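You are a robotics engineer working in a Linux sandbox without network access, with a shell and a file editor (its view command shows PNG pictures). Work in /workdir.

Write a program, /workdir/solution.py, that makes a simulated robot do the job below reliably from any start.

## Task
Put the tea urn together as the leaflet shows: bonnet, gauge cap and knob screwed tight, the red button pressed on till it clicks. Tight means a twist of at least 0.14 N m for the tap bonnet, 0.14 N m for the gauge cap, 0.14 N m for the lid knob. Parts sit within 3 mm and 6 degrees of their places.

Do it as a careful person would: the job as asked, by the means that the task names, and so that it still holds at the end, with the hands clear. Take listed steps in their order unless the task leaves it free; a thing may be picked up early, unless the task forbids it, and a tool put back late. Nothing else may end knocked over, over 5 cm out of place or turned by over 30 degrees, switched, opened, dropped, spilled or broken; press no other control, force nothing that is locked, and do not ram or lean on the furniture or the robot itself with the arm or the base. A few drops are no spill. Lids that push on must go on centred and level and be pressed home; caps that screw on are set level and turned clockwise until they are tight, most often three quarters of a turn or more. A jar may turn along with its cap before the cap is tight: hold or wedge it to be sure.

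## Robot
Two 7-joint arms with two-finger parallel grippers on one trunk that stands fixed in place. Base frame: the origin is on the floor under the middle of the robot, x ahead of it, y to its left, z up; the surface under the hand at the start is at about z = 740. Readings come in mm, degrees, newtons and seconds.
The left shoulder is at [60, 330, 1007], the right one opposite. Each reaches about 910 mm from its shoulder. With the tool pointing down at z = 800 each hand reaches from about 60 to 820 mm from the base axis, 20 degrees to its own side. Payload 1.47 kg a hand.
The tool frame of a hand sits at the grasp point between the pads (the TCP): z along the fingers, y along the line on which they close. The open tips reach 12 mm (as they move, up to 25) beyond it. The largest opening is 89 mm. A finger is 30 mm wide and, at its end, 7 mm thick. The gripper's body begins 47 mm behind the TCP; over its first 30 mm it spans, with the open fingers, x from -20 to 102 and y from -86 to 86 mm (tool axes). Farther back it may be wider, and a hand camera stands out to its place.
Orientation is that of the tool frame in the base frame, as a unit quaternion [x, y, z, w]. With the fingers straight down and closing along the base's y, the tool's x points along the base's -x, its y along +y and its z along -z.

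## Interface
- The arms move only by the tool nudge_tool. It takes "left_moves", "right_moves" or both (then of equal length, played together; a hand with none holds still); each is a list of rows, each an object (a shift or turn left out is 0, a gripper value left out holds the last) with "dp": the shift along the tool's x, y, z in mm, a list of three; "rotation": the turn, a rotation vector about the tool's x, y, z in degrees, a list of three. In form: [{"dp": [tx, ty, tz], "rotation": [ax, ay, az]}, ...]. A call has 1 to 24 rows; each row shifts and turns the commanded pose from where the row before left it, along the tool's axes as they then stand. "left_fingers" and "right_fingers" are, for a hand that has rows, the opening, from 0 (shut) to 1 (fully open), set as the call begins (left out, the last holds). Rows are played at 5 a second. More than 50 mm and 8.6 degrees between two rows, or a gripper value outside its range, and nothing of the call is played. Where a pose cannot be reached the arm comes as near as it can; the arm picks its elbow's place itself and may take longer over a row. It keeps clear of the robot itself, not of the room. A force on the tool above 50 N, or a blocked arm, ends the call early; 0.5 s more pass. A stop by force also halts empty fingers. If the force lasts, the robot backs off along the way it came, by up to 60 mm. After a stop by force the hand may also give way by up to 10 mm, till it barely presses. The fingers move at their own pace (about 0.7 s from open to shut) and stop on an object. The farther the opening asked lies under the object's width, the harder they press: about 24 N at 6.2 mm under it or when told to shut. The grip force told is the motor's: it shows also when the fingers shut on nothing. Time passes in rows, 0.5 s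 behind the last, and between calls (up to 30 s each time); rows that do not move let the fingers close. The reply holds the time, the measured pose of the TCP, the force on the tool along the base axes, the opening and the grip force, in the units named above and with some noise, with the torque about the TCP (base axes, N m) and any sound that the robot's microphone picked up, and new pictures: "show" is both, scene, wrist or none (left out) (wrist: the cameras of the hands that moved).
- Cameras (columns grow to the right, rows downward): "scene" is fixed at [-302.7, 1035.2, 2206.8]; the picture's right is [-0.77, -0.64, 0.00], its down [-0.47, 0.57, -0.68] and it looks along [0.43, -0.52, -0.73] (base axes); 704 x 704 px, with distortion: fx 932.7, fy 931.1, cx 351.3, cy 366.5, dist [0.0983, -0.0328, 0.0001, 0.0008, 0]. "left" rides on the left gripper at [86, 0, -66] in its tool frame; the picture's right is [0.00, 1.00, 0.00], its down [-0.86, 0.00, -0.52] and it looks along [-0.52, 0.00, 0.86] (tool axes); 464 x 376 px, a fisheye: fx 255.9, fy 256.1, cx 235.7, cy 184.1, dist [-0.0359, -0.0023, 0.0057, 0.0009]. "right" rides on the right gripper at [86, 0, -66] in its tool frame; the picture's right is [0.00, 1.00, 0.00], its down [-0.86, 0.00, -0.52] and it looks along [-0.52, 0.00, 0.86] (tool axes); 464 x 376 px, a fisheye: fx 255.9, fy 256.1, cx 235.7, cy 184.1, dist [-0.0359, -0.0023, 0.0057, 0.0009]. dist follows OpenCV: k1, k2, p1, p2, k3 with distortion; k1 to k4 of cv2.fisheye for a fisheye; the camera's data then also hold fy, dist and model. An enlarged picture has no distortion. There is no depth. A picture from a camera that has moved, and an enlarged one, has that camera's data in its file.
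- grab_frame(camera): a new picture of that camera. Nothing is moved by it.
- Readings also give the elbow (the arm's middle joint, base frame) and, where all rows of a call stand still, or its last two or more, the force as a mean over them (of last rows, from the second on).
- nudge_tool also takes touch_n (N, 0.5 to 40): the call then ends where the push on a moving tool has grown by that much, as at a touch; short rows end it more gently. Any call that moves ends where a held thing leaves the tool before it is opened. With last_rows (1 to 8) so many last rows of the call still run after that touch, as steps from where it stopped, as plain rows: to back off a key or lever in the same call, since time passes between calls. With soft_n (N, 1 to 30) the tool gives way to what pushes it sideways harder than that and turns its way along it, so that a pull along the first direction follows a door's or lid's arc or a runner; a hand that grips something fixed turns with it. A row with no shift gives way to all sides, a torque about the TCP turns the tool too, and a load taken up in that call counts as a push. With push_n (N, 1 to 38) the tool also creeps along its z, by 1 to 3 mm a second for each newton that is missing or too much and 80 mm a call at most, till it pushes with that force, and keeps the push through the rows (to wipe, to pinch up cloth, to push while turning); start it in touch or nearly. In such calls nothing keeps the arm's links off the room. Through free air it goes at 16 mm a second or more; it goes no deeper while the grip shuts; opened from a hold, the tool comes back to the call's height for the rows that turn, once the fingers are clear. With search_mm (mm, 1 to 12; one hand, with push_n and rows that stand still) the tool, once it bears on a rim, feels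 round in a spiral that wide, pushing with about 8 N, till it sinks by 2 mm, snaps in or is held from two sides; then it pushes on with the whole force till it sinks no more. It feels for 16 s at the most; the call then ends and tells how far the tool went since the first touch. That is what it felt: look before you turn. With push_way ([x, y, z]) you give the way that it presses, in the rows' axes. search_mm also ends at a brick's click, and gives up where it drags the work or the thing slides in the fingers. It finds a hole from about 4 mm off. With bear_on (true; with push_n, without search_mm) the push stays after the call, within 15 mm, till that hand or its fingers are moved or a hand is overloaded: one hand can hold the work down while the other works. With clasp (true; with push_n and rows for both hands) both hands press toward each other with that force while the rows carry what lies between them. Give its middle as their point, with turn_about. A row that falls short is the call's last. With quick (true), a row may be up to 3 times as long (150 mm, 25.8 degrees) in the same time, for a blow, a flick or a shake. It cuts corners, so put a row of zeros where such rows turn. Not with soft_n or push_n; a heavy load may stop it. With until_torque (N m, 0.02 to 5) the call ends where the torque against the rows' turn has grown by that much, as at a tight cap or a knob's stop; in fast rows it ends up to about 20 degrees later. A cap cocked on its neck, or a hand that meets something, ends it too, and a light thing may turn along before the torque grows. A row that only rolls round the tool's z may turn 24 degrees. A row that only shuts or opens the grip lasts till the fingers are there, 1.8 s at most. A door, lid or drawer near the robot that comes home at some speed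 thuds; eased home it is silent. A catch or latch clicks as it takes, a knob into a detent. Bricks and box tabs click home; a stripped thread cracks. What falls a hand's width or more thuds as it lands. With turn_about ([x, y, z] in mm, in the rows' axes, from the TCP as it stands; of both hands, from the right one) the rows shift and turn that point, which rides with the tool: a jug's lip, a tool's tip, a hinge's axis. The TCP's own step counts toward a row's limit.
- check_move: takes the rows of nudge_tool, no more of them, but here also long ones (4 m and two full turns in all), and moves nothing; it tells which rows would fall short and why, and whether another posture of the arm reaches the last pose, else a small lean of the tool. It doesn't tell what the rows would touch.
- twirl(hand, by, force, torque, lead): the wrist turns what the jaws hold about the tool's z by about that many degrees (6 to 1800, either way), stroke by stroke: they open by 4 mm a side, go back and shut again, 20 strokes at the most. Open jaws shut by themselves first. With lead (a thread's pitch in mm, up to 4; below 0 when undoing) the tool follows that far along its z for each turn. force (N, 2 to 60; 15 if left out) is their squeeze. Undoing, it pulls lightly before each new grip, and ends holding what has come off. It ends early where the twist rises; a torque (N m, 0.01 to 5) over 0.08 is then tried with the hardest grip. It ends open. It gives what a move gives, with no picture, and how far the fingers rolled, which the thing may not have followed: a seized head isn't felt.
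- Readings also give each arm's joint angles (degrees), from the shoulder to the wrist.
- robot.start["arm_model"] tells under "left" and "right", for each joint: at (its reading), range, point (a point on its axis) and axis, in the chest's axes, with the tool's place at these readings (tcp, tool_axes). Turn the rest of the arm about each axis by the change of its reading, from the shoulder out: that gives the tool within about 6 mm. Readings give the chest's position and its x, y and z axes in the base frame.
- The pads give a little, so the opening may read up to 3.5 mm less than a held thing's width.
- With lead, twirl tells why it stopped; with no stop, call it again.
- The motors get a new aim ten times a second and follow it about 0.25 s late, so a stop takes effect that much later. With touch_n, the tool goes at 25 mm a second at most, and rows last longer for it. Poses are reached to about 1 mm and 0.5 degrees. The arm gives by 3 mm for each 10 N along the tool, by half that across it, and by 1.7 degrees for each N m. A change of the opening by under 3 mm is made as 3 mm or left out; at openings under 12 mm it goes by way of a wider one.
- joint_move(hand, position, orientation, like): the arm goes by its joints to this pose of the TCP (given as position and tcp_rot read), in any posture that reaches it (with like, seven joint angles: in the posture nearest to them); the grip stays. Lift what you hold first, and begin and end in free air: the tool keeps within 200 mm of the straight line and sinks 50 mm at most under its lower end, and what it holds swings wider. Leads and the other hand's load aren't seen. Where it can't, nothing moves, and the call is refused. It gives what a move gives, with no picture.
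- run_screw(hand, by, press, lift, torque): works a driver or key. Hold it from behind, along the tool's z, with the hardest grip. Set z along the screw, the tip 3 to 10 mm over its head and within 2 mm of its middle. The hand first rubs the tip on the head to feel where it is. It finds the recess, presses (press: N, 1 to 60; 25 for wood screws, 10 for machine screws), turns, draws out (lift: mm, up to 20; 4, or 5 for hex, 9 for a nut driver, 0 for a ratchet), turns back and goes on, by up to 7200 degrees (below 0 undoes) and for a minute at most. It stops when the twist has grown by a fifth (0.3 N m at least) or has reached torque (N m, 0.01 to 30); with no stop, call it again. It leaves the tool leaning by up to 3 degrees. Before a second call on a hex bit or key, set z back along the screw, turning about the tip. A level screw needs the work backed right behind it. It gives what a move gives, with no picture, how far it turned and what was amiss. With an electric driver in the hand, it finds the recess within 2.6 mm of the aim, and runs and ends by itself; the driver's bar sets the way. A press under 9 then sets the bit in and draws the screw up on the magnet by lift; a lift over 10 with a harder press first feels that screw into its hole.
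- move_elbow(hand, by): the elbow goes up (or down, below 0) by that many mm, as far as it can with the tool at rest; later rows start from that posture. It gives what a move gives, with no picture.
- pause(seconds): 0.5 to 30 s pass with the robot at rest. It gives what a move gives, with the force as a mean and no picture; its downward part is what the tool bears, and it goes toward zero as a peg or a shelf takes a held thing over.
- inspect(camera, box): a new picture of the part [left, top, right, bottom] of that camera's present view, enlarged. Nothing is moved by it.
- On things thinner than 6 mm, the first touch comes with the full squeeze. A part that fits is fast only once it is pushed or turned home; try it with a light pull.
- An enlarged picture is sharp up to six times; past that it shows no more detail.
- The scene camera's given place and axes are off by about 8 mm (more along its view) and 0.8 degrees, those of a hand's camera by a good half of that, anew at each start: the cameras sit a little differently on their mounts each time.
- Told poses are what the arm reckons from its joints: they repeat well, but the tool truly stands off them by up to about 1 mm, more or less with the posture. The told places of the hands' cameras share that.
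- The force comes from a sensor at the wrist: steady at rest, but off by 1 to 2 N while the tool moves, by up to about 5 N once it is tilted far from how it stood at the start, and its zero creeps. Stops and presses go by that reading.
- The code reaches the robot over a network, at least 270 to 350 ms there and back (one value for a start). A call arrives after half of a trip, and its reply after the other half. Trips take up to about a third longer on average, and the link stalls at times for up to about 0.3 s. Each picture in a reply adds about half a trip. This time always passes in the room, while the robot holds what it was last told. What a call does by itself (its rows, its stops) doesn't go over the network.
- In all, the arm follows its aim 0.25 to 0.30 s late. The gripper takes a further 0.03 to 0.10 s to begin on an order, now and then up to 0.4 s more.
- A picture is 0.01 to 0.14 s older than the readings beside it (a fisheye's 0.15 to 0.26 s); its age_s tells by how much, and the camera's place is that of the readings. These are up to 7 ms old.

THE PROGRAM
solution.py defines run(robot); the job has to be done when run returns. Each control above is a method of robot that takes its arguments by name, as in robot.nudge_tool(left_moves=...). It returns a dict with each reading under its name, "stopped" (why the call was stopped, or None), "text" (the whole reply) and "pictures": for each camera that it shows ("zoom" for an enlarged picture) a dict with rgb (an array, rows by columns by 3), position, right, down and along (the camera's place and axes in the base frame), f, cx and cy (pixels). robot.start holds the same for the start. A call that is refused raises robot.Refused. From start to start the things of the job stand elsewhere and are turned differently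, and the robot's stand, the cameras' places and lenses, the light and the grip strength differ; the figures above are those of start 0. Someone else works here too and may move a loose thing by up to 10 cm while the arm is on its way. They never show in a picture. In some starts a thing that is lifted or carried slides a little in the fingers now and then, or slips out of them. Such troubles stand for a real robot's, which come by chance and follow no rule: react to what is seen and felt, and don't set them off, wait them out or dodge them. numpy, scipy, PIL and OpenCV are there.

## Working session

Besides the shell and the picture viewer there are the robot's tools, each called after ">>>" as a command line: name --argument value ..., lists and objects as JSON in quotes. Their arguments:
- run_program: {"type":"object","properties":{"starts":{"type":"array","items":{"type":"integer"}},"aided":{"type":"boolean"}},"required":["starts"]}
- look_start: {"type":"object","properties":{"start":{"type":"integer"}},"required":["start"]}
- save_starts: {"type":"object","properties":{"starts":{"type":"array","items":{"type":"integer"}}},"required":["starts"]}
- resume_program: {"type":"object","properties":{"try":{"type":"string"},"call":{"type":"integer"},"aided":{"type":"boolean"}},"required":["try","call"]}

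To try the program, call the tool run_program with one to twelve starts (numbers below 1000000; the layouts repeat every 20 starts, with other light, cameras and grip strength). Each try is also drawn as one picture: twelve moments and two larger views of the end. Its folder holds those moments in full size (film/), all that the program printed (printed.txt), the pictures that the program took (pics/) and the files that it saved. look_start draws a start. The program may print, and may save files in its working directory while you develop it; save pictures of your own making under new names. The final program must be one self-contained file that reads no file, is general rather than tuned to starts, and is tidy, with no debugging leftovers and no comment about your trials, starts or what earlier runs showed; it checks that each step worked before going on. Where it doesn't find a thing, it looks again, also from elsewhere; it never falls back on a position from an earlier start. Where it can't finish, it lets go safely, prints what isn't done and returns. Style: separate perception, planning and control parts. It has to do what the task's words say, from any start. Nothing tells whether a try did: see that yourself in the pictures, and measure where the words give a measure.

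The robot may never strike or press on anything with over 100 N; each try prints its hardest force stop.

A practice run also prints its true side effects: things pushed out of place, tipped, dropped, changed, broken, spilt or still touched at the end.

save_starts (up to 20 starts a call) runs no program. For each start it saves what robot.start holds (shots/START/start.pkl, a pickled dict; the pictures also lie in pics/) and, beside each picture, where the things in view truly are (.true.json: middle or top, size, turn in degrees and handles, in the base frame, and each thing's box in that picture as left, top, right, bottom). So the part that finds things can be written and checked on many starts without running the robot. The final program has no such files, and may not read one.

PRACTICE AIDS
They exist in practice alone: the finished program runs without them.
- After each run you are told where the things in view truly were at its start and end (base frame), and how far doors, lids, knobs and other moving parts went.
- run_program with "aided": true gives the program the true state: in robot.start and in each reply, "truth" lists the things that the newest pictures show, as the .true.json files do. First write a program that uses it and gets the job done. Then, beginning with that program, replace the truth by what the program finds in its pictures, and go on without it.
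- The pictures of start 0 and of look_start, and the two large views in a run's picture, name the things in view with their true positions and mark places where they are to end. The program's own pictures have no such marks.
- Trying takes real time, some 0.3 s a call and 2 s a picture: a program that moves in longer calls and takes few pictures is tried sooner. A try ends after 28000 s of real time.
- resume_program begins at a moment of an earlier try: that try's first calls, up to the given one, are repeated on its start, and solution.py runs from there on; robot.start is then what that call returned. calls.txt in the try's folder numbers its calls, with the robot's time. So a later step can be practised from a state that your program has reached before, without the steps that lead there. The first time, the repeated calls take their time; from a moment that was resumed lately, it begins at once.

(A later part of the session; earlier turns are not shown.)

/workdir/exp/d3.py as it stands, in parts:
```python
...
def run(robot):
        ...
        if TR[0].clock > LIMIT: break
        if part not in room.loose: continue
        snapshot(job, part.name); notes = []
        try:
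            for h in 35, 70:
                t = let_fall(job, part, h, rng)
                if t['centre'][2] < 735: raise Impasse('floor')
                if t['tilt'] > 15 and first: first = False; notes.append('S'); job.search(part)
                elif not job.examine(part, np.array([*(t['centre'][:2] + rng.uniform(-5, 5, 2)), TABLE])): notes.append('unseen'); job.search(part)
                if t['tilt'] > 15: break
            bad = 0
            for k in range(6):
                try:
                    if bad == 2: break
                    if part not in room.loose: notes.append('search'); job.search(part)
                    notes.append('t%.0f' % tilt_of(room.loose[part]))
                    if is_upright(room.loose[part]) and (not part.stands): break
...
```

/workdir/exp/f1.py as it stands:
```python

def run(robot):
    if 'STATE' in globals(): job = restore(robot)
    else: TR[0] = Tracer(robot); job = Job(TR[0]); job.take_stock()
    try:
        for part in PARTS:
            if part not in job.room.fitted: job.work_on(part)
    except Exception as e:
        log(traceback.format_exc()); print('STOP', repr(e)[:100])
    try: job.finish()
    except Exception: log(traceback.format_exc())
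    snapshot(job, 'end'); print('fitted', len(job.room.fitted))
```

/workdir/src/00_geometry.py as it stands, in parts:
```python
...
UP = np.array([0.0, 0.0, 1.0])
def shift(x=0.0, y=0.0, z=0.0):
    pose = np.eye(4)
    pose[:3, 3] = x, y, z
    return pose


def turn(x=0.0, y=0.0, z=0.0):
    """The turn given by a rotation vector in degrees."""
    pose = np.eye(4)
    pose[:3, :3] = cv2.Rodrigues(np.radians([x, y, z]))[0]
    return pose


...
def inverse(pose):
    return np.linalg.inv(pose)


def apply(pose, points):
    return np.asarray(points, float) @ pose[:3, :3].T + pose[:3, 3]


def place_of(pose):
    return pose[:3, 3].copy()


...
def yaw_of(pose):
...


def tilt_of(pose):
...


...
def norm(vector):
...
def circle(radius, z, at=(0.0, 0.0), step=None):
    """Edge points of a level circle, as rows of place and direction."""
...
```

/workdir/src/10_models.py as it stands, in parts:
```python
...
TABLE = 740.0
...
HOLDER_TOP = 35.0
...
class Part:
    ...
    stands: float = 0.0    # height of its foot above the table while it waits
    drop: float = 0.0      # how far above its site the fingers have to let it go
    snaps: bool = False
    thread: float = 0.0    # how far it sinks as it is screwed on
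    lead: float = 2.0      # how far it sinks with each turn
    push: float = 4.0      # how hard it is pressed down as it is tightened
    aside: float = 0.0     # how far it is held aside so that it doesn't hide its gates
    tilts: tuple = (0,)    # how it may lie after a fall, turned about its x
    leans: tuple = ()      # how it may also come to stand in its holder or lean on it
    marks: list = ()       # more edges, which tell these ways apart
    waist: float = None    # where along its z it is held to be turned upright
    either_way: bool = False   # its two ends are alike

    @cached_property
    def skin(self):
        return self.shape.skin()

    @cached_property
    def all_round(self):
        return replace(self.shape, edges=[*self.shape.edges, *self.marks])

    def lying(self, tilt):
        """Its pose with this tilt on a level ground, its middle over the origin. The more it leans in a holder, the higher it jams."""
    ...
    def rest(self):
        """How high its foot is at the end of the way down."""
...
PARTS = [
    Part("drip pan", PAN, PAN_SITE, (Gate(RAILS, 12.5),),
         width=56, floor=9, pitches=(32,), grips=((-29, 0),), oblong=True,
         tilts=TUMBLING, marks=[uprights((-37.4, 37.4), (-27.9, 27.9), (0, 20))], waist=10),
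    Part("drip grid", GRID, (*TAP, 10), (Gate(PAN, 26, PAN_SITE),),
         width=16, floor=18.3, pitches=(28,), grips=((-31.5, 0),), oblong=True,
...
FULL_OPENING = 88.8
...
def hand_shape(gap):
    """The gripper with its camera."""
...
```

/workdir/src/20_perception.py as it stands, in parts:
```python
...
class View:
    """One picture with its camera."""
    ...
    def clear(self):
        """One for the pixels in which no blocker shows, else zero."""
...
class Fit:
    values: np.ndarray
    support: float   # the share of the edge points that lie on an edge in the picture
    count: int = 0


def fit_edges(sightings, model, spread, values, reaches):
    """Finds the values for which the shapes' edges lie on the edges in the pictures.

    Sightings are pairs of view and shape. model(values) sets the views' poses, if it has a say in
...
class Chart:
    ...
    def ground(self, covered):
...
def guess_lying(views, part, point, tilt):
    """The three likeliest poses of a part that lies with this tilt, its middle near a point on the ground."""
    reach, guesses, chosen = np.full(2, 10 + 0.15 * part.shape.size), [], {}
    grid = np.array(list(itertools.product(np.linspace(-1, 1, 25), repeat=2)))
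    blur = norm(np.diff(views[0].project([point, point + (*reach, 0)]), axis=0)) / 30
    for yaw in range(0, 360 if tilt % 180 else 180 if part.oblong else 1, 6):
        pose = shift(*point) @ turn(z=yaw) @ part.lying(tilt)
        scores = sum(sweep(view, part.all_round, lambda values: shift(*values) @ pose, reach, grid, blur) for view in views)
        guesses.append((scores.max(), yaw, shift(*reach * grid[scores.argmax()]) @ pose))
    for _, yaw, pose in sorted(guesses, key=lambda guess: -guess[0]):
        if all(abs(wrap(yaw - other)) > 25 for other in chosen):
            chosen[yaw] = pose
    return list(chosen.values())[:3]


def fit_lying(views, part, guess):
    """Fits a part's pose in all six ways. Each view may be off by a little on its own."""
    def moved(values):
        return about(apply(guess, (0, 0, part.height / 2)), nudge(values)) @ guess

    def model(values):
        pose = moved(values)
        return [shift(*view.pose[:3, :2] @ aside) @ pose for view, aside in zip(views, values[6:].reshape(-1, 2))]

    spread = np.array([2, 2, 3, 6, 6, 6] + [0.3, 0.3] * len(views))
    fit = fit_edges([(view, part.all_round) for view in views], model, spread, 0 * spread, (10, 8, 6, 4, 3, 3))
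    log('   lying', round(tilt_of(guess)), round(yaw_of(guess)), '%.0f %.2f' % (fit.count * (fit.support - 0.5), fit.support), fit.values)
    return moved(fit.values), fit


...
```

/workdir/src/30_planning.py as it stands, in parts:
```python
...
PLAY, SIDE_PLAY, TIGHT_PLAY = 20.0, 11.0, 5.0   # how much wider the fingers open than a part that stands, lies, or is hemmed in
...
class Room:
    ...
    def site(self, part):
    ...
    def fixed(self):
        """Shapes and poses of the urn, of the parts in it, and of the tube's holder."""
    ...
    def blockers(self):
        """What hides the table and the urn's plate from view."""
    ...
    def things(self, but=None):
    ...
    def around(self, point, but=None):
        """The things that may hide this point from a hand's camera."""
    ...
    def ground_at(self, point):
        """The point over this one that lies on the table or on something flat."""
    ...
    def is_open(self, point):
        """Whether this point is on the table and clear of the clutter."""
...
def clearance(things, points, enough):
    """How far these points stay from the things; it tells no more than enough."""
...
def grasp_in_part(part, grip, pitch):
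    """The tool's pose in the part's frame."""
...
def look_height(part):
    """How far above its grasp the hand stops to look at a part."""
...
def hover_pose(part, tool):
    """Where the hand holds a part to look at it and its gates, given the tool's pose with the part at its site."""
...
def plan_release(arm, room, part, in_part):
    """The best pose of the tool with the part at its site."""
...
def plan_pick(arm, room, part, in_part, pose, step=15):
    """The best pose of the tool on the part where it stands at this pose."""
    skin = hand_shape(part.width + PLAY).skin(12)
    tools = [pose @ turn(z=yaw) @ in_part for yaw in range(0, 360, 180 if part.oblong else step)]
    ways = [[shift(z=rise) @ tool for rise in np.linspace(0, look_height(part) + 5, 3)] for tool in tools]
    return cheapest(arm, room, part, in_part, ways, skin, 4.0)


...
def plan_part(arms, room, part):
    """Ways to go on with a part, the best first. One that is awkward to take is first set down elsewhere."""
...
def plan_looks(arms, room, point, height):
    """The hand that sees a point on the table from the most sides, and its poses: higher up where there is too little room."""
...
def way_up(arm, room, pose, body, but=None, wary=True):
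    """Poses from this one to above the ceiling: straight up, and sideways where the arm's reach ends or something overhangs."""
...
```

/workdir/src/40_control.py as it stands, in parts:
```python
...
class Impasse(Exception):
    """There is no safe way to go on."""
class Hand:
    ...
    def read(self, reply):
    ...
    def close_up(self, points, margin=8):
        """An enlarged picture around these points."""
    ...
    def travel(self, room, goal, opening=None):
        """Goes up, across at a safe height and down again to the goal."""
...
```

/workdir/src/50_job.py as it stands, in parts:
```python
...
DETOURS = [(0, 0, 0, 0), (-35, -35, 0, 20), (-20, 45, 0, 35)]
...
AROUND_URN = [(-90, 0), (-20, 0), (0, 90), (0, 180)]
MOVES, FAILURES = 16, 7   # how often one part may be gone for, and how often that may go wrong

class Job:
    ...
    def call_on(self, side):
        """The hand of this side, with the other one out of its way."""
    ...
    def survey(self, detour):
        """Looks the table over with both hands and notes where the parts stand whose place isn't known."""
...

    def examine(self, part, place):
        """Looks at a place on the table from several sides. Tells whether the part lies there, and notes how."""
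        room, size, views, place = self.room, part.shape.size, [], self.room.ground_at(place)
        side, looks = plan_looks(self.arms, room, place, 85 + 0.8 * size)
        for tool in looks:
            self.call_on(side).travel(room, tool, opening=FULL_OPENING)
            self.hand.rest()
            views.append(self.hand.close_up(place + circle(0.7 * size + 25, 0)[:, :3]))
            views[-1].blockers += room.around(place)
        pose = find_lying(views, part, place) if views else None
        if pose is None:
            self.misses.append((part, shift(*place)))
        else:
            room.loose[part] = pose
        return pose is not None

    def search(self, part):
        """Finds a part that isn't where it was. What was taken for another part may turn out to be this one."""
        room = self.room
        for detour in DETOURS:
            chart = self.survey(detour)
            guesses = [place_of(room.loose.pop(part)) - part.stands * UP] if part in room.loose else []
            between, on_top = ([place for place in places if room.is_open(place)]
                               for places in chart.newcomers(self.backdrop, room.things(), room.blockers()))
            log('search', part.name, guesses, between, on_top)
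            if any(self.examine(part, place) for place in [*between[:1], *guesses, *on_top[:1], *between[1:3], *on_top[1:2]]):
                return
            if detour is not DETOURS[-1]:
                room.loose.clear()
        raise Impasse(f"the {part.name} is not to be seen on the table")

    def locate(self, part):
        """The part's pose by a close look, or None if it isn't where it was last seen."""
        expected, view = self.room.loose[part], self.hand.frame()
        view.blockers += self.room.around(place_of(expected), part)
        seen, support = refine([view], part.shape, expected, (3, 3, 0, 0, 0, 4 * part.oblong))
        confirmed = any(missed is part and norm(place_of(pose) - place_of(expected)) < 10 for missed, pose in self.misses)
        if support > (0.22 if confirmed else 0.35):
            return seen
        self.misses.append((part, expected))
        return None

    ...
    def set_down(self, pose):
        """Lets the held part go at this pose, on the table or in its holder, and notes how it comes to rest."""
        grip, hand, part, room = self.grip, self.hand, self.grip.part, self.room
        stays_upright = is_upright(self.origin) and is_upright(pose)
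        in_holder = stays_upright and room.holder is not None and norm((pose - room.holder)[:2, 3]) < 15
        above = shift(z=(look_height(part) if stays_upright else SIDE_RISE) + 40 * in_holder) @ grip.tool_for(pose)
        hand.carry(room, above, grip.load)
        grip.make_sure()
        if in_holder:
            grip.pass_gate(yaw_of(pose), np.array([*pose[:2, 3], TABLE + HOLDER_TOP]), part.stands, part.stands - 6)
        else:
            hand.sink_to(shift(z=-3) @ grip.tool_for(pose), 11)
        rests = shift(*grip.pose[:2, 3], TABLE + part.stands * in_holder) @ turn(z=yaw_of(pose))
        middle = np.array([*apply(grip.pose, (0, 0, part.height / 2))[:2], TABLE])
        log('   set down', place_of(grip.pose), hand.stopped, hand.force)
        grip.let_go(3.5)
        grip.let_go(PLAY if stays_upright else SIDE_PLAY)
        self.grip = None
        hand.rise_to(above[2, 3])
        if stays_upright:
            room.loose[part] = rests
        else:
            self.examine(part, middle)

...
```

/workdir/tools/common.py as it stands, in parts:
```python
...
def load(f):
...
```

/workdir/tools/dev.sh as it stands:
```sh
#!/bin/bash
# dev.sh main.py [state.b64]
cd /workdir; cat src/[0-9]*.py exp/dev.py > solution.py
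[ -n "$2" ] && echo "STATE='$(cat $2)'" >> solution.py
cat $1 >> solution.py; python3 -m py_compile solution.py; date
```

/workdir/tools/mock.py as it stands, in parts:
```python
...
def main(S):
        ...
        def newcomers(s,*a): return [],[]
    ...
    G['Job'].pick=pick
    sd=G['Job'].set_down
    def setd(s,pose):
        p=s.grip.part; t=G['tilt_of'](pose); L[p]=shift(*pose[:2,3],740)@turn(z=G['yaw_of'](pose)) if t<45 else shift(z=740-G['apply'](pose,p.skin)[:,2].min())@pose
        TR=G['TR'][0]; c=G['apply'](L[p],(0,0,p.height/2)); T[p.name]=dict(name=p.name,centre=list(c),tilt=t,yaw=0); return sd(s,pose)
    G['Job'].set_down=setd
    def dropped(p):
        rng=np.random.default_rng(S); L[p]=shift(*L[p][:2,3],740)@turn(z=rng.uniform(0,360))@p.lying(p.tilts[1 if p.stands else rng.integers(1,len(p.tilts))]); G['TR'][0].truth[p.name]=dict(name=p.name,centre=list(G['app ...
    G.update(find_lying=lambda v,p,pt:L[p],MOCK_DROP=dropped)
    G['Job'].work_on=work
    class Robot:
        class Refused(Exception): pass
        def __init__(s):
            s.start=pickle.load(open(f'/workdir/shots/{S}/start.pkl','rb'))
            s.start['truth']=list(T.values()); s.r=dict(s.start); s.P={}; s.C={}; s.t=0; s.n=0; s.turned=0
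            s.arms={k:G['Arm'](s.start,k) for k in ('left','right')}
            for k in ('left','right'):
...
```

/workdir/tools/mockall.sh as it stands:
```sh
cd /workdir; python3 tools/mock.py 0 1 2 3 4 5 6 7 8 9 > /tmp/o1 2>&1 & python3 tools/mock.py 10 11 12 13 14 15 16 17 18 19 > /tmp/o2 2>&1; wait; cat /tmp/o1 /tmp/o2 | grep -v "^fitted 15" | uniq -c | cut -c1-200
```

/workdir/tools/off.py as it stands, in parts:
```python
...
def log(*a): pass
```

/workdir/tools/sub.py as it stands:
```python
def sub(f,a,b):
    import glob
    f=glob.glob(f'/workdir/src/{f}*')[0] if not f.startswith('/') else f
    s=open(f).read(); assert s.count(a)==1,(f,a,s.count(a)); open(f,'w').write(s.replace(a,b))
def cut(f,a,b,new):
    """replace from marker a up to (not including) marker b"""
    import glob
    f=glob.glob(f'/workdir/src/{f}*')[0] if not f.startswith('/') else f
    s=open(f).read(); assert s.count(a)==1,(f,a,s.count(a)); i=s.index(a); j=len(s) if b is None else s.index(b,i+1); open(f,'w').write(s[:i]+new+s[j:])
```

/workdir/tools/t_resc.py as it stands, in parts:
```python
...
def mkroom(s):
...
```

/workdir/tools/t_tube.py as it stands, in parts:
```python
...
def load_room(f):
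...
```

View /workdir/view/a.png

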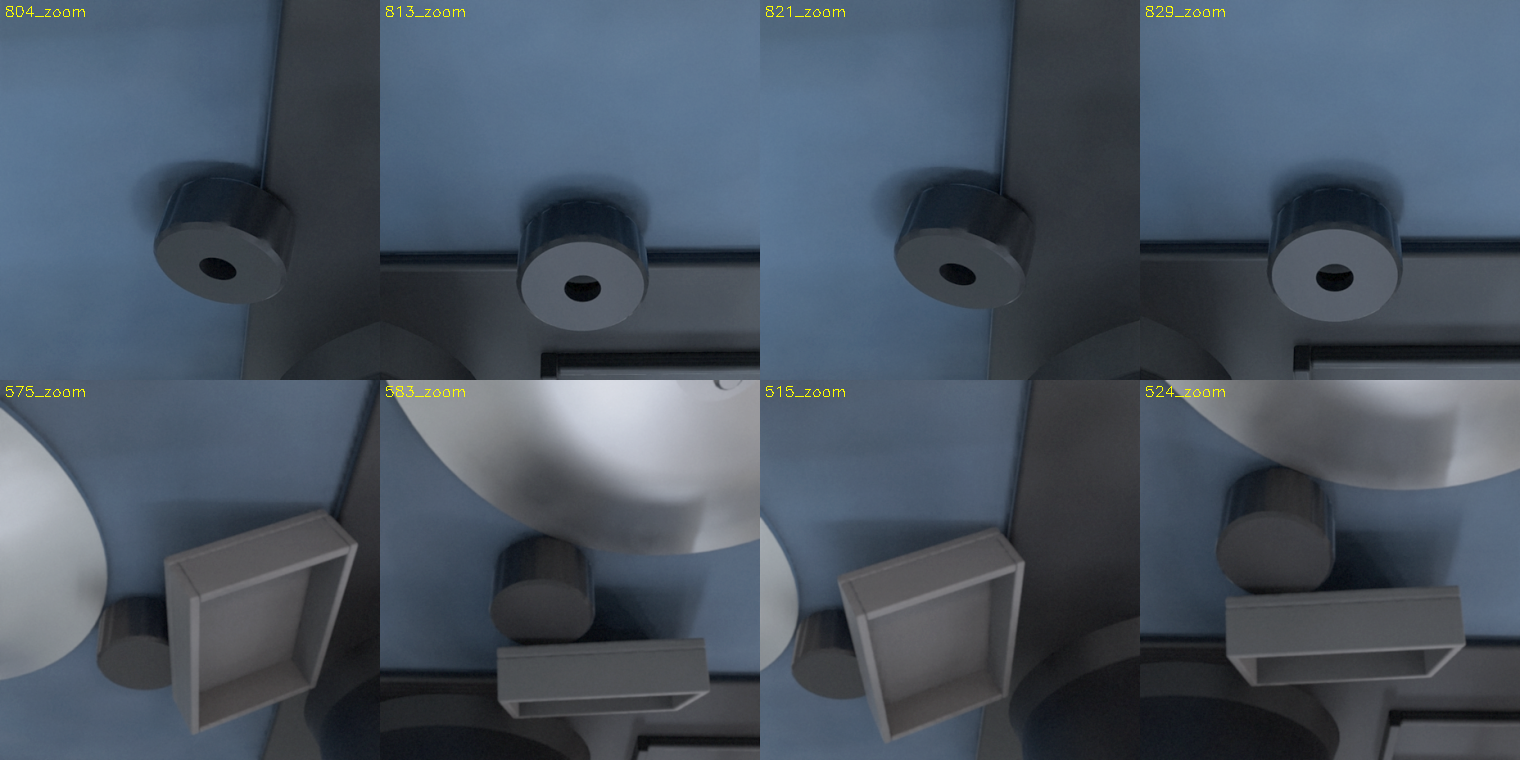

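```bash
cd /workdir && n=$(grep -n "blocked" runs/024_start22/log.txt | head -1 | cut -d: -f1); sed -n "$((n-16)),$((n+8))p" runs/024_start22/log.txt | cut -c1-230 | tr -s ' '; echo ----; n=$(grep -n "don't hold" runs/024_start30/log.txt | head -1 | cut -d: -f1); sed -n "$((n-12)),$((n+1))p" runs/024_start30/log.txt | cut -c1-230 | tr -s ' '; echo ---; for s in 23 26 28; do n=$(grep -n "not where" runs/024_start$s/log.txt | head -1 | cut -d: -f1); sed -n "$((n-14)),$((n+1))p" runs/024_start$s/log.txt | grep -E "plan|fit|TRUTH|RESULT|DROPPED" | cut -c1-200 | tr -s ' '; done
```

```text
#438 975s nudge r 5 p [ 319.1 -180.5 1047.1] yaw 120.0 f [-1.2 0.4 -0.7] m [-0.05 -0.17 -0.01] gap 88.8 0.2 
#439 980s joint r 0 p [ 289.7 -520.1 1109.8] yaw -90.1 f [-0.5 0.5 -0.4] m [-0.07 -0.08 -0.01] gap 88.8 0.1 
#440 983s joint l 0 p [ 506.6 252.3 1134.5] yaw 64.8 f [ 0.2 -0.1 0.2] m [0.01 0.05 0.02] gap 41.9 0.1 
#441 986s joint l 0 p [ 319.9 -191.6 1064.1] yaw 44.9 f [0.3 0.2 0.4] m [-0.02 0.08 0.02] gap 41.9 0.0 
#442 988s nudge l 6 {'left_fingers': 0.37} p [ 320.3 -191.8 831.5] yaw 44.9 f [0.3 0.1 1.1] m [-0.05 0.1 0.01] gap 32.7 0.2 
#443 993s nudge l 18 {'touch_n': 4.0} p [ 319.8 -192.2 771.5] yaw 44.9 f [ 0.5 -0.2 0.6] m [0.02 0.11 0.05] gap 32.7 0.0 
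#444 994s nudge l 1 {'left_fingers': 0.0} p [ 319.8 -192.2 771.4] yaw 44.9 f [ 0.5 -0.4 0.3] m [0.06 0.09 0.06] gap 21.1 23.9 
 gap 21.1 23.9 [ 0.5 -0.4 0.3]
#445 996s nudge l 4 p [ 319.8 -192.1 830.7] yaw 44.8 f [ 0.8 -0.1 -0.4] m [0.04 0.1 0.05] gap 21.1 23.7 
#446 1001s nudge l 20 p [306.9 20.8 828.5] yaw 120.1 f [0.9 0.1 0.2] m [ 0.04 0.1 -0.08] gap 21.1 24.2 
 carried ['60', '60', '60', '60', '60', '60'] None [-37.91 4.82 39.4 1.18 9.68 3.67 -17.72]
#447 1007s nudge l 24 {'touch_n': 4.0} p [307.2 21. 766.5] yaw 120.1 f [0.1 1.2 3.4] m [ 0.01 0.04 -0.04] gap 21.1 24.3 
 set down [315.69 6.24 761.92] None [0.1 1.2 3.4]
#448 1008s nudge l 1 {'left_fingers': 0.29} p [306.9 20.8 766.4] yaw 120.0 f [-0.1 0. 3. ] m [ 0. 0.07 -0.05] gap 25.7 0.0 
#449 1010s nudge l 1 {'left_fingers': 0.37} p [306.2 20.5 766.2] yaw 119.9 f [-0.8 0. 3.5] m [-0.01 0.07 -0.09] gap 32.3 0.0 
#450 1011s nudge l 5 p [306.2 21.1 827.4] yaw 120.0 f [0.9 0.4 0.1] m [-0.01 0.08 -0.11] gap 32.7 0.2 
#451 1013s nudge l 6 p [307. 20.6 833.4] yaw 119.8 f [0.7 0.4 0. ] m [-0.01 0.06 -0.08] gap 32.7 0.0 STOP in row 2 (left hand): the arm was blocked (arm near the robot's body); the commanded pose 
 TRUTH examined red tap button [319.0, 0.0, 751.0] z [738.0, 763.0] tilt 90 yaw -152.0 age 0
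TROUBLE red tap button the left hand was stopped: stopped in row 2 (left hand): the arm was blocked (arm near the robot's body); the commanded pose is now the measured one
RESULT red tap button t90 (the right hand was stopped: st) t90 t88 t179 (the left hand was stopped: sto)
=== state 451 pump stem cpu 143
plan pump stem left pitch 0 -> 0 yaw -135 -> 160 risk 3 cost 5 tilt 0 final
#452 1016s nudge l 6 p [ 306.1 21.1 1062.5] yaw 120.0 f [ 0.9 0.1 -0.1] m [ 0.01 0.08 -0.08] gap 32.7 0.0 
#453 1020s joint l 0 p [ 548.5 81.4 1123.1] yaw 169.1 f [0.9 0.4 0.1] m [-0.02 0.14 -0.06] gap 32.7 0.0 
#454 1022s joint l 0 p [ 679. 419.6 1058.7] yaw -134.7 f [ 0.9 0.4 -0.1] m [-0.04 0.14 0.01] gap 32.7 0.1 
----
 lying 90 24 39 0.66 [ 0.69 0.71 -0.62 -0.64 -0.27 -3.59 0.26 -0.14 0.18 0.12 0.14 0.11]
 lying 180 0 139 1.00 [-0.29 -0.4 0.77 -0.12 0.03 -0.02 0.4 -0.3 0.21 -0.07 0.52 0.01]
 found gauge cap [ 581.28 -153.66 754.67] tilt 180 low 0.7 sup 1.00
 TRUTH examined gauge cap [582.0, -153.0, 754.0] z [740.0, 768.0] tilt 180 yaw 2.0 age 0
plan gauge cap right pitch 35 -> 55 yaw 90 -> -90 risk 7 cost 27 tilt 180 ('to', array([660. , -73.9 , 757.03]), 90)
#417 1006s nudge r 5 p [ 581.1 -153.3 1047.5] yaw 120.0 f [ 0.1 -0.3 -0.6] m [ 0.07 0.04 -0.03] gap 88.9 0.1 
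#418 1007s joint r 0 p [ 573.8 -155.2 1054.2] yaw 106.4 f [ 0.1 -0.7 -0.1] m [ 0.12 0.05 -0.03] gap 88.9 0.1 
#419 1009s joint r 0 p [ 581.2 -164.1 1054.7] yaw 89.9 f [ 0.1 -0.4 -0.2] m [ 0.06 0.05 -0.02] gap 88.9 0.1 
#420 1011s nudge r 5 {'right_fingers': 0.46} p [ 580.8 -164.1 832.3] yaw 90.2 f [ 0. -0.6 -0.1] m [ 0.1 0.03 -0.03] gap 41.3 0.1 
#421 1015s nudge r 18 {'touch_n': 4.0} p [ 581.1 -164.7 772.3] yaw 90.2 f [ 0.2 -0.6 0.1] m [ 0.08 0.05 -0.02] gap 41.3 0.0 
#422 1017s nudge r 1 {'right_fingers': 0.0} p [ 581.1 -164.8 772.4] yaw 90.2 f [ 0.2 -0.7 0.1] m [ 0.1 0.06 -0.01] gap 0.0 15.9 
 gap 0.0 15.9 [ 0.2 -0.7 0.1]
TROUBLE gauge cap the fingers don't hold the gauge cap: they stand at 0.0 mm
#423 1018s nudge r 1 {'right_fingers': 0.11} p [ 581.1 -164.8 772.4] yaw 90.2 f [ 0.2 -0.7 0. ] m [ 0.09 0.05 -0.02] gap 10.1 0.1 
---
plan tap plunger left pitch 10 -> 10 yaw -90 -> 25 risk 5 cost 13 tilt 0 final
 fit 6 at [459.18 18.71 740. ] d [-6.82 -4.29 0. ] [0. 0. 0.] sup 0.24
 TRUTH look tap plunger [450.0, 18.0, 763.0] z [740.0, 786.0] tilt 0 yaw 134.0 age 0
 plan = job.approach(part, 0); job.pick(part, plan); hand, room, grip = job.hand, job.room, job.grip
plan tap bonnet right pitch 10 -> 10 yaw -150 -> -10 risk 3 cost 16 tilt 0 final
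 fit 1 at [ 285.28 -171.31 740. ] d [ 0.78 -2.31 0. ] [0. 0. 0.] sup 0.05
 TRUTH look tap bonnet [311.0, -227.0, 748.0] z [740.0, 756.0] tilt 0 yaw 144.0 age 0
 plan = job.approach(part, 0); job.pick(part, plan); hand, room, grip = job.hand, job.room, job.grip
plan tap bonnet right pitch 10 -> 10 yaw -165 -> -10 risk 3 cost 16 tilt 0 final
 fit 3 at [ 485.93 -113.1 740. ] d [-1.07 0.4 0. ] [0. 0. 0.] sup 0.01
 TRUTH look tap bonnet [475.0, -166.0, 748.0] z [740.0, 756.0] tilt 0 yaw 94.0 age 0
 plan = job.approach(part, 0); job.pick(part, plan); hand, room, grip = job.hand, job.room, job.grip
```

```bash
cd /workdir && grep -n "lying(" src/*.py tools/*.py exp/d3.py exp/dev.py | cut -c1-140 | head -30; cat tools/t_askew.py | head -30; grep -n "def view\|def load" tools/*.py
```

```text
src/10_models.py:124:    def lying(self, tilt):
src/20_perception.py:414:def guess_lying(views, part, point, tilt):
src/20_perception.py:420:        pose = shift(*point) @ turn(z=yaw) @ part.lying(tilt)
src/20_perception.py:429:def fit_lying(views, part, guess):
src/20_perception.py:444:def find_lying(views, part, point):
src/20_perception.py:447:        fits = [fit_lying(views, part, guess) for tilt in (*part.tilts, *part.leans) for guess in guess_lying(views
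src/50_job.py:102:        pose = find_lying(views, part, place) if views else None
tools/mock.py:41:        rng=np.random.default_rng(S); L[p]=shift(*L[p][:2,3],740)@turn(z=rng.uniform(0,360))@p.lying(p.tilts[1 if p.stands 
tools/t_lying.py:9:    t0=time.time(); pose=find_lying(V,part,p); f=[a for a in L if 'found' in a[0]][-1]; c=f[2]; tilt=float(f[3].split()[1
tools/t_resc.py:17:        c=a+(b-a)*rng.uniform(0,1)**1.5+rng.normal(0,35,3); c[2]=TABLE; tilt=rng.choice(part.tilts[1:]); pose=shift(*c)@t
tools/t_tube.py:11:        pose=shift(621,-124,TABLE)@turn(z=yaw)@part.lying(90); room.loose[part]=pose; print(place_of(pose))
exec(open('/workdir/tools/inhand.py').read().split("if __name__")[0])
for s in (40,42,43,44,45,46,47,49,50,51):
    ev=events(f'023_start{s}')
    for side in ('left','right'):
        o=[]
        for e in ev:
            if e['side']!=side: continue
            v,p=e['view'],e['part']; a=find_in_hand(v,p,e['pose'],v.tool)
            if a is None: o.append(p.name.split()[-1][:4]+' NONE'); continue
            pads=apply(inverse(e['pose'])@v.tool,(0,0,15))
            d=inverse(v.tool)[:3,:3]@(apply(a,pads)-apply(e['pose'],pads)); o.append('%s %.1f,%.1f,%.1f/%.0f'%(p.name.split()[-1][:4],*d,norm(rotation_of(inverse(a)@e['pose']))))
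        print(s,side[0],' '.join(o))
tools/common.py:3:def load(f):
tools/surv.py:9:def loadview(f,gap=88.8):
tools/t_tube.py:3:def load_room(f):
```

```bash
cd /workdir && python3 - <<'E'
exec(open('tools/sub.py').read())
cut('10','    def lying(self, tilt):','    @cached_property\n    def girth','''    def lying(self, tilt, roll=0):
        """Its pose on a level ground, turned about x and then y, its middle over the origin."""
        pose = turn(y=roll) @ turn(x=tilt) @ shift(z=-self.height / 2)
        jammed = max(self.stands, HOLDER_TOP - 180 / tilt) if self.stands and 0 < tilt < 45 else 0.0
        return shift(z=jammed - apply(pose, self.skin)[:, 2].min()) @ pose

    @property
    def propped(self):
        """Tilts and rolls with which it may lean on something."""
        rolls = [(tilt, 22) for tilt in (0, 180)] if self.oblong else []
        return rolls + [(tilt + more, 0) for tilt in self.tilts for more in (-22, 22) if 0 < tilt + more < 180]

''')
sub('10',"""    leans: tuple = ()      # how it may also come to stand in its holder or lean on it""","""    leans: tuple = ()      # how it may also come to jam in its holder or lean on it""")
cut('20','def guess_lying(','    reach, guesses, chosen','''def guess_lying(views, part, point, tilt, roll):
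    """The three likeliest poses of a part that lies this way up, its middle near a point on the ground."""
''')
sub('20',"range(0, 360 if tilt % 180 else 180 if part.oblong else 1, 6)","range(0, 360 if tilt % 180 or roll else 180 if part.oblong else 1, 6)")
sub('20',"part.lying(tilt)","part.lying(tilt, roll)")
cut('20','def find_lying(',None,'''def best_lying(views, part, point, ways):
    """The best fit of a part that lies one of these ways up near this point on the ground."""
    for _ in range(3):
        fits = [fit_lying(views, part, guess) for way in ways for guess in guess_lying(views, part, point, *way)]
        pose, fit = max(fits, key=lambda pair: pair[1].merit)
        before, point = point, np.array([*apply(pose, (0, 0, part.height / 2))[:2], point[2]])
        if norm(point - before) < (6 + 0.08 * part.shape.size if fit.support > 0.85 else 2):
            break
    return pose, fit


def find_lying(views, part, point):
    """The pose of a part that lies any way up near this point on the ground, and the share of its edges that show."""
    pose, fit = best_lying(views, part, point, [(tilt, 0) for tilt in (*part.tilts, *part.leans)])
    if fit.support < 0.85 and not part.leans:
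        pose, fit = max((pose, fit), best_lying(views, part, point, part.propped), key=lambda pair: pair[1].merit)
    if pose[2, 2] > 0 and part.shape.size * norm(pose[:2, 2]) < 2.5:
        pose = shift(*place_of(pose)) @ turn(z=yaw_of(pose))
    lowest = apply(pose, part.skin)[:, 2].min() - TABLE
    log('   found', part.name, apply(pose, (0, 0, part.height / 2)), 'tilt %.0f low %.1f sup %.2f' % (tilt_of(pose), lowest, fit.support))
    return shift(z=-lowest * (abs(lowest) < 3)) @ pose, fit.support * (lowest > -3.5)
''')
sub('20','''    count: int = 0
''','''    count: int = 0

    @property
    def merit(self):
        return self.count * (self.support - 0.5)
''')
sub('20',"(fit.count * (fit.support - 0.5), fit.support)","(fit.merit, fit.support)")
cut('50','    def examine(','    def locate(','''    def examine(self, part, place):
        """Looks at a place on the table from several sides. Tells how the part may lie there, and how surely it does."""
        room, size, views, place = self.room, part.shape.size, [], self.room.ground_at(place)
        side, looks = plan_looks(self.arms, room, place, 85 + 0.8 * size)
        for tool in looks:
            self.call_on(side).travel(room, tool, opening=FULL_OPENING)
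            self.hand.rest()
            views.append(self.hand.close_up(place + circle(0.7 * size + 25, 0)[:, :3]))
            views[-1].blockers += room.around(place)
        pose, support = find_lying(views, part, place) if views else (None, 0.0)
        if support < SURE:
            self.misses.append((part, shift(*place)))
            if views and clearance(room.things(), apply(pose, part.skin), 1.0) < -2.5:
                return pose, 0.0
        return pose, support

    def look_for(self, part, places):
        """Notes the part at the first of these places where it surely lies, or else at the likeliest. Tells whether it did."""
        best = LIKELY
        for place in places:
            pose, support = self.examine(part, place)
            if support > best:
                best, likeliest = support, pose
            if best > SURE:
                break
        if best > LIKELY:
            self.room.loose[part] = likeliest
        return best > LIKELY

    def search(self, part):
        """Finds a part that isn't where it was. What was taken for another part may turn out to be this one."""
        room = self.room
        for detour in DETOURS:
            chart = self.survey(detour)
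            guesses = [place_of(room.loose.pop(part)) - part.stands * UP] if part in room.loose else []
            between, on_top = ([place for place in places if room.is_open(place)]
                               for places in chart.newcomers(self.backdrop, room.things(), room.blockers()))
            log('search', part.name, guesses, between, on_top)
            if self.look_for(part, [*between[:1], *guesses, *on_top[:1], *between[1:3], *on_top[1:2]]):
                return
            if detour is not DETOURS[-1]:
                room.loose.clear()
        raise Impasse(f"the {part.name} is not to be seen on the table")

''')
sub('50',"            self.examine(part, middle)","            self.look_for(part, [middle])")
sub('50',"MOVES, FAILURES = 16, 7 ","SURE, LIKELY = 0.75, 0.62   # shares of a part's edges that show in a close look\nMOVES, FAILURES = 16, 7 ")
sub('30','''    tools = [pose @ turn(z=yaw) @ in_part for yaw in range(0, 360, 180 if part.oblong else step)]
    ways = [[shift(z=rise) @ tool for rise in np.linspace(0, look_height(part) + 5, 3)] for tool in tools]''','''    tools = [pose @ turn(z=yaw) @ in_part for yaw in range(0, 360, 180 if part.oblong else step)]
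    ways = [[shift(z=rise) @ tool for rise in np.linspace(0, look_height(part) + 5, 3)] for tool in tools
            if apply(tool, skin)[:, 2].min() > TABLE + 0.6]''')
sub('/workdir/exp/d3.py',"job.examine(part, np.array([*(t['centre'][:2] + rng.uniform(-5, 5, 2)), TABLE]))","job.look_for(part, [np.array([*(t['centre'][:2] + rng.uniform(-5, 5, 2)), TABLE])])")
sub('/workdir/tools/mock.py',"find_lying=lambda v,p,pt:L[p]","find_lying=lambda v,p,pt:(L[p],.9)")
E
cat tools/t_lying.py; sed -n 1,30p tools/inhand.py; cat tools/common.py tools/off.py; head -3 runs/024_start24/calls.txt; cat runs/024_start24/pics/804_zoom.json
```

```text
exec(open('/workdir/tools/drops.py').read())
import multiprocessing as mp, os
cv2.setNumThreads(1)
OFF=float(os.environ.get('OFF',.75))
def job(k):
    r=REC[k]; part=BY[r['name']]; V=[mkview(v) for v in r['views']]; t=r['truth']
    rng=np.random.default_rng(len(k)+int(k[:2])+int(k[3:])*7); a=rng.uniform(0,6.28); p=np.array([*t['centre'][:2],740.])+OFF*(10+.15*part.shape.size)*np.array([np.cos(a),np.sin(a),0])
    L=[]; globals()['log']=lambda *a:L.append(a)
    t0=time.time(); pose=find_lying(V,part,p); f=[a for a in L if 'found' in a[0]][-1]; c=f[2]; tilt=float(f[3].split()[1]); sup=float(f[3].split()[-1])
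    bad=abs(tilt-t['tilt'])>6 and not (part is GAUGE_TUBE and abs(180-tilt-t['tilt'])<6) or norm(c-t['centre'])>2.5
    return k,pose,sup,'%s %s n%d true t%d z%d | %s d %s %.1fs'%(k,part.name,len(V),t['tilt'],t['centre'][2],f[3],np.round(c-t['centre'],1),time.time()-t0),bad
if __name__=='__main__':
    keys=[k for k,r in REC.items() if r['views'] and len(BY[r['name']].tilts)>1 and (len(sys.argv)<2 or any(a in r['name'] or a==k for a in sys.argv[1:]))]
    keys.sort(key=lambda k:REC[k]['name'])
    R=mp.Pool(2).map(job,keys,1)
    if len(sys.argv)<2: pickle.dump(R,open('/tmp/lying.pkl','wb'))
    for k,pose,sup,s,bad in R:
        if bad or pose is None or len(keys)<15: print('BAD' if bad else 'ok ',s)
    for n in sorted({REC[k]['name'] for k in keys}): print(n,sorted(round(x[2],2) for x in R if REC[x[0]]['name']==n and not x[4]))
exec(open('/workdir/tools/off.py').read())
import re
BY={p.name:p for p in PARTS}
def events(run):
    d=glob.glob(f'/workdir/runs/{run}*')[0]; L=open(d+'/log.txt').read().splitlines(); out=[]
    for i,l in enumerate(L):
        if l.startswith('#') and ' gap ' in l: gap=float(l.split(' gap ')[1].split()[0])
        if l.startswith('#') and 'inspect' in l: side=l.split()[2]
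        if l.startswith('   inhand'):
            name=[n for n in BY if n in l][0]; k=int(L[i-3].split()[1])
            v,pose,_=saved(run,k); v.blockers=[(gripper_shape(gap),v.tool)]
            gates=[]
            for j in range(i+1,i+3):
                if L[j].startswith('   fit'): gates.append(saved(run,int(L[j].split()[1]))[1:])
            out.append(dict(part=BY[name],side=side,view=v,pose=pose,gap=gap,k=k,gates=gates,run=run))
    return out
if __name__=='__main__':
    E=[]
    for s in (40,42,43,44,45,46,47,49,50,51):
        ev=events(f'023_start{s}'); E+=ev
        for side in ('left','right'):
            o=[]
            for e in ev:
                if e['side']!=side: continue
                v,p=e['view'],e['part']; pads=apply(inverse(e['pose'])@v.tool,(0,0,15))
                a,sup=refine([v],p.shape,e['pose'],(1.5,1.2,1.5,0.7,1,0),pads)
                d=inverse(v.tool)[:3,:3]@(apply(a,pads)-apply(e['pose'],pads)); o.append('%s %.1f,%.1f,%.1f(%.2f)'%(p.name.split()[-1][:4],*d,sup))
            print(s,side[0],' '.join(o))
    for e in E: e['view'].blurs={}
    pickle.dump([(e['run'],e['k']) for e in E],open('/tmp/ih.pkl','wb'))
import json,cv2,numpy as np,glob,pickle,sys
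sys.path.insert(0,'/workdir/exp')
def load(f):
    f=f[:-4] if f.endswith('.png') else f
    c=json.load(open(f+'.json'))
    for k in ('position','right','down','along','dist'):
        if k in c: c[k]=np.array(c[k],float)
    c['rgb']=cv2.imread(f+'.png')[:,:,::-1].copy(); c['file']=f
    return c
import sys; sys.path.insert(0,'/workdir/tools')
from common import *
import time
for f in sorted(glob.glob('/workdir/src/[0-3]*.py')): exec(open(f).read())
np.set_printoptions(precision=2,suppress=True,linewidth=170)
def saved(run,k):
    """view, prior pose, result pose of fit k of a run"""
    d=glob.glob(f'/workdir/runs/{run}*')[0]; f=glob.glob(f'{d}/fit_*_{k}.pkl')[0]
    vs,pose,out,spread=pickle.load(open(f,'rb')); s=vs[0]
    for j in sorted(glob.glob(f'{d}/pics/*.json')):
        c=json.load(open(j))
        if 'f' in c and abs(c['f']-s['focal'][0])<.01 and abs(c['cx']-s['centre'][0])<.01 and norm(np.array(c['position'])-s['told'][:3,3])<4: break
    else: raise Exception('no pic')
    tool=s['blockers'][0]; v=View(load(j[:-5]),s['told'][:3,3],inverse(s['told'])@s['pose']); v.pose=s['pose']; v.tool=tool; v.file=j
    return v,pose,out
def overlay(items,out='/workdir/view/a.png',cols=4,k=1.0):
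    ims=[]
    for v,sh,po in items:
        im=cv2.resize(np.sqrt(v.rgb[:,:,::-1]*255.).astype(np.uint8),None,fx=k,fy=k)
        for u in v.project(apply(po,v.edge_points(sh,po)[:,:3])): cv2.circle(im,tuple((((u+.5)*k-.5)*16).astype(int)),12,(0,0,255) if v.rgb[...,0].mean()<v.rgb[...,2].mean() else (0,255,0),-1,16,4)
        n=int(464*k); b=np.zeros((n,n,3),np.uint8); b[:im.shape[0],:im.shape[1]]=im[:n,:n]; ims.append(b)
    while len(ims)%cols: ims.append(ims[0]*0)
    cv2.imwrite(out,np.vstack([np.hstack(ims[i:i+cols]) for i in range(0,len(ims),cols)]))
def dims(name,make,d0,groups,prior=3.,reaches=(12,8,6,4,3,2,2,1.5,1.5)):
    """groups: list of (view,pose); each has free x,y"""
    keys=list(d0); d=dict(d0); P=[p for _,p in groups]
    for reach in reaches:
        O=[];J=[];W=[]
        for gi,(v,_) in enumerate(groups):
            eye=apply(inverse(P[gi]),place_of(v.pose)); sh=make(**d); rows=sh.outline(eye)
            ok=v.inside(v.project(apply(P[gi],rows[:,:3])))&~sh.hides(rows[:,:3],eye)
            for b,w in v.blockers: ok&=~b.hides(apply(inverse(w)@P[gi],rows[:,:3]),apply(inverse(w),place_of(v.pose)))
            pr=lambda r,po:v.project(apply(po,r))/v.grain
            u=pr(rows[ok,:3],P[gi]); n=unit(pr(rows[ok,:3]+.1*rows[ok,3:],P[gi])-u)[:,::-1]*(1,-1)
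            o,s=v.nearest_edges(u*v.grain,n,reach); j=np.zeros((len(u),len(keys)+2*len(groups)))
            for i,k in enumerate(keys):
                for e in (1e-3,-1e-3):
                    r2=make(**{**d,k:d[k]+e}).outline(eye)
                    if len(r2)==len(rows): break
                j[:,i]=np.clip(((pr(r2[ok,:3],P[gi])-u)*n).sum(1)/e,-30,30)
            for i,dl in enumerate((shift(x=.01),shift(y=.01))): j[:,len(keys)+2*gi+i]=((pr(rows[ok,:3],P[gi]@dl)-u)*n).sum(1)/.01
            O.append(o);J.append(j);W.append(np.clip(s/3-.6,0,1))
        O,J,W=np.concatenate(O),np.vstack(J),np.concatenate(W); st=np.zeros(J.shape[1])
        for _ in range(6):
            m=O-J@st; w=W/(1+(m/(.25*reach))**2)**2; st=np.linalg.solve(J.T@(J*w[:,None])+np.eye(len(st))*prior,J.T@(w*O))
        for i,k in enumerate(keys): d[k]+=st[i]
        for gi in range(len(groups)): s=st[len(keys)+2*gi:]; P[gi]=P[gi]@shift(s[0],s[1])
    print(name,' '.join('%s=%.2f'%kv for kv in d.items()),'sup %.2f'%np.mean(W*(abs(m)<.9)),[place_of(p) for p in P])
    return [(v,make(**d),p) for (v,_),p in zip(groups,P)]
def log(*a): pass
1 1.1 s nudge_tool
2 2.6 s nudge_tool
3 5.2 s joint_move
{"position": [203.3, -102.1, 857.9], "right": [-0.0004, 1.0, -0.0033], "down": [0.559, 0.003, 0.8292], "along": [0.8292, -0.0016, -0.559], "f": 918.0, "cx": 243.0, "cy": 318.3, "age_s": 0.219}
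```

```bash
cd /workdir && cat > tools/t_lean.py <<'E'
exec(open('/workdir/tools/t_tube.py').read().split("if __name__")[0])
def views_of(run,nums,side,room,place):
    f=sorted(glob.glob(f'/workdir/runs/{run}/state_*'))[-1]; st=pickle.loads(zlib.decompress(base64.b64decode(open(f).read()))); mount,camera=st['hands'][side]; V=[]
    for n in nums:
        c=load(f'/workdir/runs/{run}/pics/{n}_zoom'); c.setdefault('fy',c['f']); V.append(c)
    return V,mount,camera
if __name__=='__main__':
  for run,nums,name,place in (('024_start24',(804,813),'tap bonnet',(352,-102)),('024_start24',(821,829),'tap bonnet',(350.5,-97)),('024_start23',(575,583),'drip pan',(502,-231)),('024_start23',(515,524),'drip pan',(491,-209))):
    f=sorted(glob.glob(f'/workdir/runs/{run}/state_*'))[-1]; arms,room=load_room(f); part=BY[name]; place=room.ground_at(np.array([*place,TABLE]))
    C,mount,camera=views_of(run,nums,'right',room,place); room.loose.pop(part,None)
    V=[View(c,c['position'],mount,room.around(place)) for c in C]
    globals()['log']=lambda *a:print(*a) if 'found' in a[0] else None
    t0=time.time(); pose,sup=find_lying(V,part,place); room.loose[part]=pose; print(time.time()-t0,'clear',clearance(room.things(part),apply(pose,part.skin),1.0))
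    t0=time.time(); plans=plan_part(arms,room,part); print([(p.side,p.final,round(p.cost),p.width,p.play,round(180-tilt_of(p.grasp))) for p in plans],time.time()-t0)
E
python3 tools/t_lean.py
```

```text
   found tap bonnet [349.84 -93.4  751.83] tilt 15 low -0.4 sup 0.92
16.972272634506226 clear 0.8110567964480424
[('right', True, 23, 34, 20.0, 12), ('right', True, 28, 34, 20.0, 14), ('left', True, 28, 34, 20.0, 25), ('left', True, 31, 34, 20.0, 33)] 0.6864902973175049
   found tap bonnet [349.75 -93.67 751.99] tilt 15 low -0.1 sup 0.93
9.89006233215332 clear 0.15511078496319897
[('right', True, 22, 34, 20.0, 12), ('left', True, 27, 34, 20.0, 25), ('right', True, 28, 34, 20.0, 15), ('left', True, 31, 34, 20.0, 33)] 0.7015321254730225
   found drip pan [ 491.05 -208.82  762.11] tilt 23 low 0.0 sup 0.91
59.59223771095276 clear 0.5987931211129762
[('left', False, 35, 59.165509980974775, 11.0, 20), ('left', False, 38, 59.165509980974775, 11.0, 50), ('right', False, 43, 59.165509980974775, 11.0, 20)] 2.3000073432922363
   found drip pan [ 489.22 -209.3   762.13] tilt 24 low 0.3 sup 0.98
39.018391609191895 clear 0.8291903157528253
[('left', False, 28, 59.14791710554181, 11.0, 20), ('right', False, 34, 59.14791710554181, 11.0, 20), ('left', False, 36, 59.14791710554181, 11.0, 50)] 2.070800542831421
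```

```bash
cd /workdir && sed -i 's/t0=time.time(); pose=find_lying(V,part,p);/t0=time.time(); pose=find_lying(V,part,p)[0];/' tools/t_lying.py && bash tools/dev.sh exp/f1.py && time bash tools/mockall.sh; grep -h "carrying" /tmp/mock3/log.txt | head -16
```

```text
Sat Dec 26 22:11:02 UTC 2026
Still running in the background as job /tmp/bash_jobs.1000/f82b3e49abae (pid 25698).
```

```bash
cd /workdir; cat /tmp/o1 /tmp/o2 | cut -c1-200 | head -40; ps aux | grep mock | head
```

```text
STOP Impasse('the drip pan could not be fitted')
fitted 0
mock 0 done 650 s, 332 calls, cpu 306
UNREACHABLE right [ 467.1 -322.7 1130. ] None
STOP Impasse('the drip pan could not be fitted')
fitted 0
mock 1 done 645 s, 336 calls, cpu 197
STOP Impasse('the drip pan could not be fitted')
fitted 0
mock 10 done 658 s, 344 calls, cpu 323
STOP Impasse('the drip pan could not be fitted')
fitted 0
mock 11 done 642 s, 330 calls, cpu 276
agent    25706  0.0  0.1   5260  4212 ?        S    22:11   0:00 bash tools/mockall.sh
agent    25733  0.0  0.0   4320  2628 ?        S    22:21   0:00 grep mock
```

```bash
cd /workdir && kill -- -$(cat /tmp/bash_jobs.1000/f82b3e49abae/pid); grep -E "plan|TROUBLE" /tmp/mock0/log.txt | head -8 | cut -c1-200; cat > /tmp/t2.py <<'E'
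exec(open('/workdir/tools/t_tube.py').read().split("if __name__")[0])
for part in PARTS:
    for pitch in part.pitches:
        tool=grasp_in_part(part,part.grips[0],pitch); s=hand_shape(part.width+PLAY).skin(12); q=apply(tool,s); i=q[:,2].argmin(); print(part.name,pitch,q[i],s[i])
E
python3 /tmp/t2.py | head -12
```

```text
plan drip pan left pitch 20 -> 20 yaw 22 -> -128 risk 6 cost 17 tilt 0 ('to', array([620., 460., 740.]), 0)
plan drip pan left pitch 0 -> 0 yaw -128 -> -158 risk 3 cost 12 tilt 0 ('to', array([620., 460., 740.]), 0)
plan drip pan left pitch 0 -> 0 yaw -158 -> -158 risk 2 cost 11 tilt 0 ('to', array([620., 460., 740.]), 0)
plan drip pan left pitch 0 -> 0 yaw -158 -> -158 risk 2 cost 11 tilt 0 ('to', array([620., 460., 740.]), 0)
plan drip pan left pitch 0 -> 0 yaw -158 -> -158 risk 2 cost 11 tilt 0 ('to', array([620., 460., 740.]), 0)
plan drip pan left pitch 0 -> 0 yaw -158 -> -158 risk 2 cost 11 tilt 0 ('to', array([620., 460., 740.]), 0)
plan drip pan left pitch 0 -> 0 yaw -158 -> -158 risk 2 cost 11 tilt 0 ('to', array([620., 460., 740.]), 0)
plan drip pan left pitch 0 -> 0 yaw -158 -> -158 risk 2 cost 11 tilt 0 ('to', array([620., 460., 740.]), 0)
drip pan 32 [-34.99  38.    12.1 ] [16.   38.   16.67]
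drip grid 28 [-36.09  18.    18.02] [16.   18.   24.24]
tap plunger 10 [-11.82  14.    29.67] [16.   14.   24.76]
tap plunger 18 [-8.37 14.   29.4 ] [16.   14.   24.76]
tap spring 10 [-11.92  17.     5.21] [16.  17.  24.4]
tap spring 18 [-8.54 17.    4.92] [16.  17.  24.4]
tap bonnet 10 [-12.25  27.     4.58] [16.   27.   21.94]
tap bonnet 18 [-9.13 27.    4.23] [16.   27.   21.94]
red tap button 10 [-12.04  21.     3.94] [16.   21.   23.65]
red tap button 18 [-8.77 21.    3.63] [16.   21.   23.65]
gauge tube 0 [  5.33  16.   141.38] [-5.33 16.   24.54]
gauge tube 12 [-11.04  16.   140.96] [16.   16.   24.54]
```

```bash
cd /workdir && cat > /tmp/t2.py <<'E'
exec(open('/workdir/tools/t_resc.py').read().split('TUMB=')[0])
arms,room=mkroom(40); part=DRIP_PAN; arm=arms['left']; ip=grasp_in_part(part,part.grips[0],32)
print(plan_pick(arm,room,part,ip,room.loose[part])[0],plan_release(arm,room,part,ip)[0])
skin=hand_shape(part.width+8).skin(12); skin=skin[skin[:,2]<-20]; body=np.vstack([skin,apply(inverse(ip),part.skin)]); h=hover_pose(part,room.site(part)@ip)
print([round(clearance(room.fixed(),apply(shift(z=r)@h,body),30.),1) for r in range(0,250,25)])
print(way_up(arm,room,h,body,part))
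E
python3 /tmp/t2.py
```

```text
14.341950838593515 None
[np.float64(24.0), np.float64(-0.0), np.float64(-2.0), np.float64(-0.7), np.float64(9.0), 30.0, 30.0, 30.0, 30.0, 30.0]
None
```

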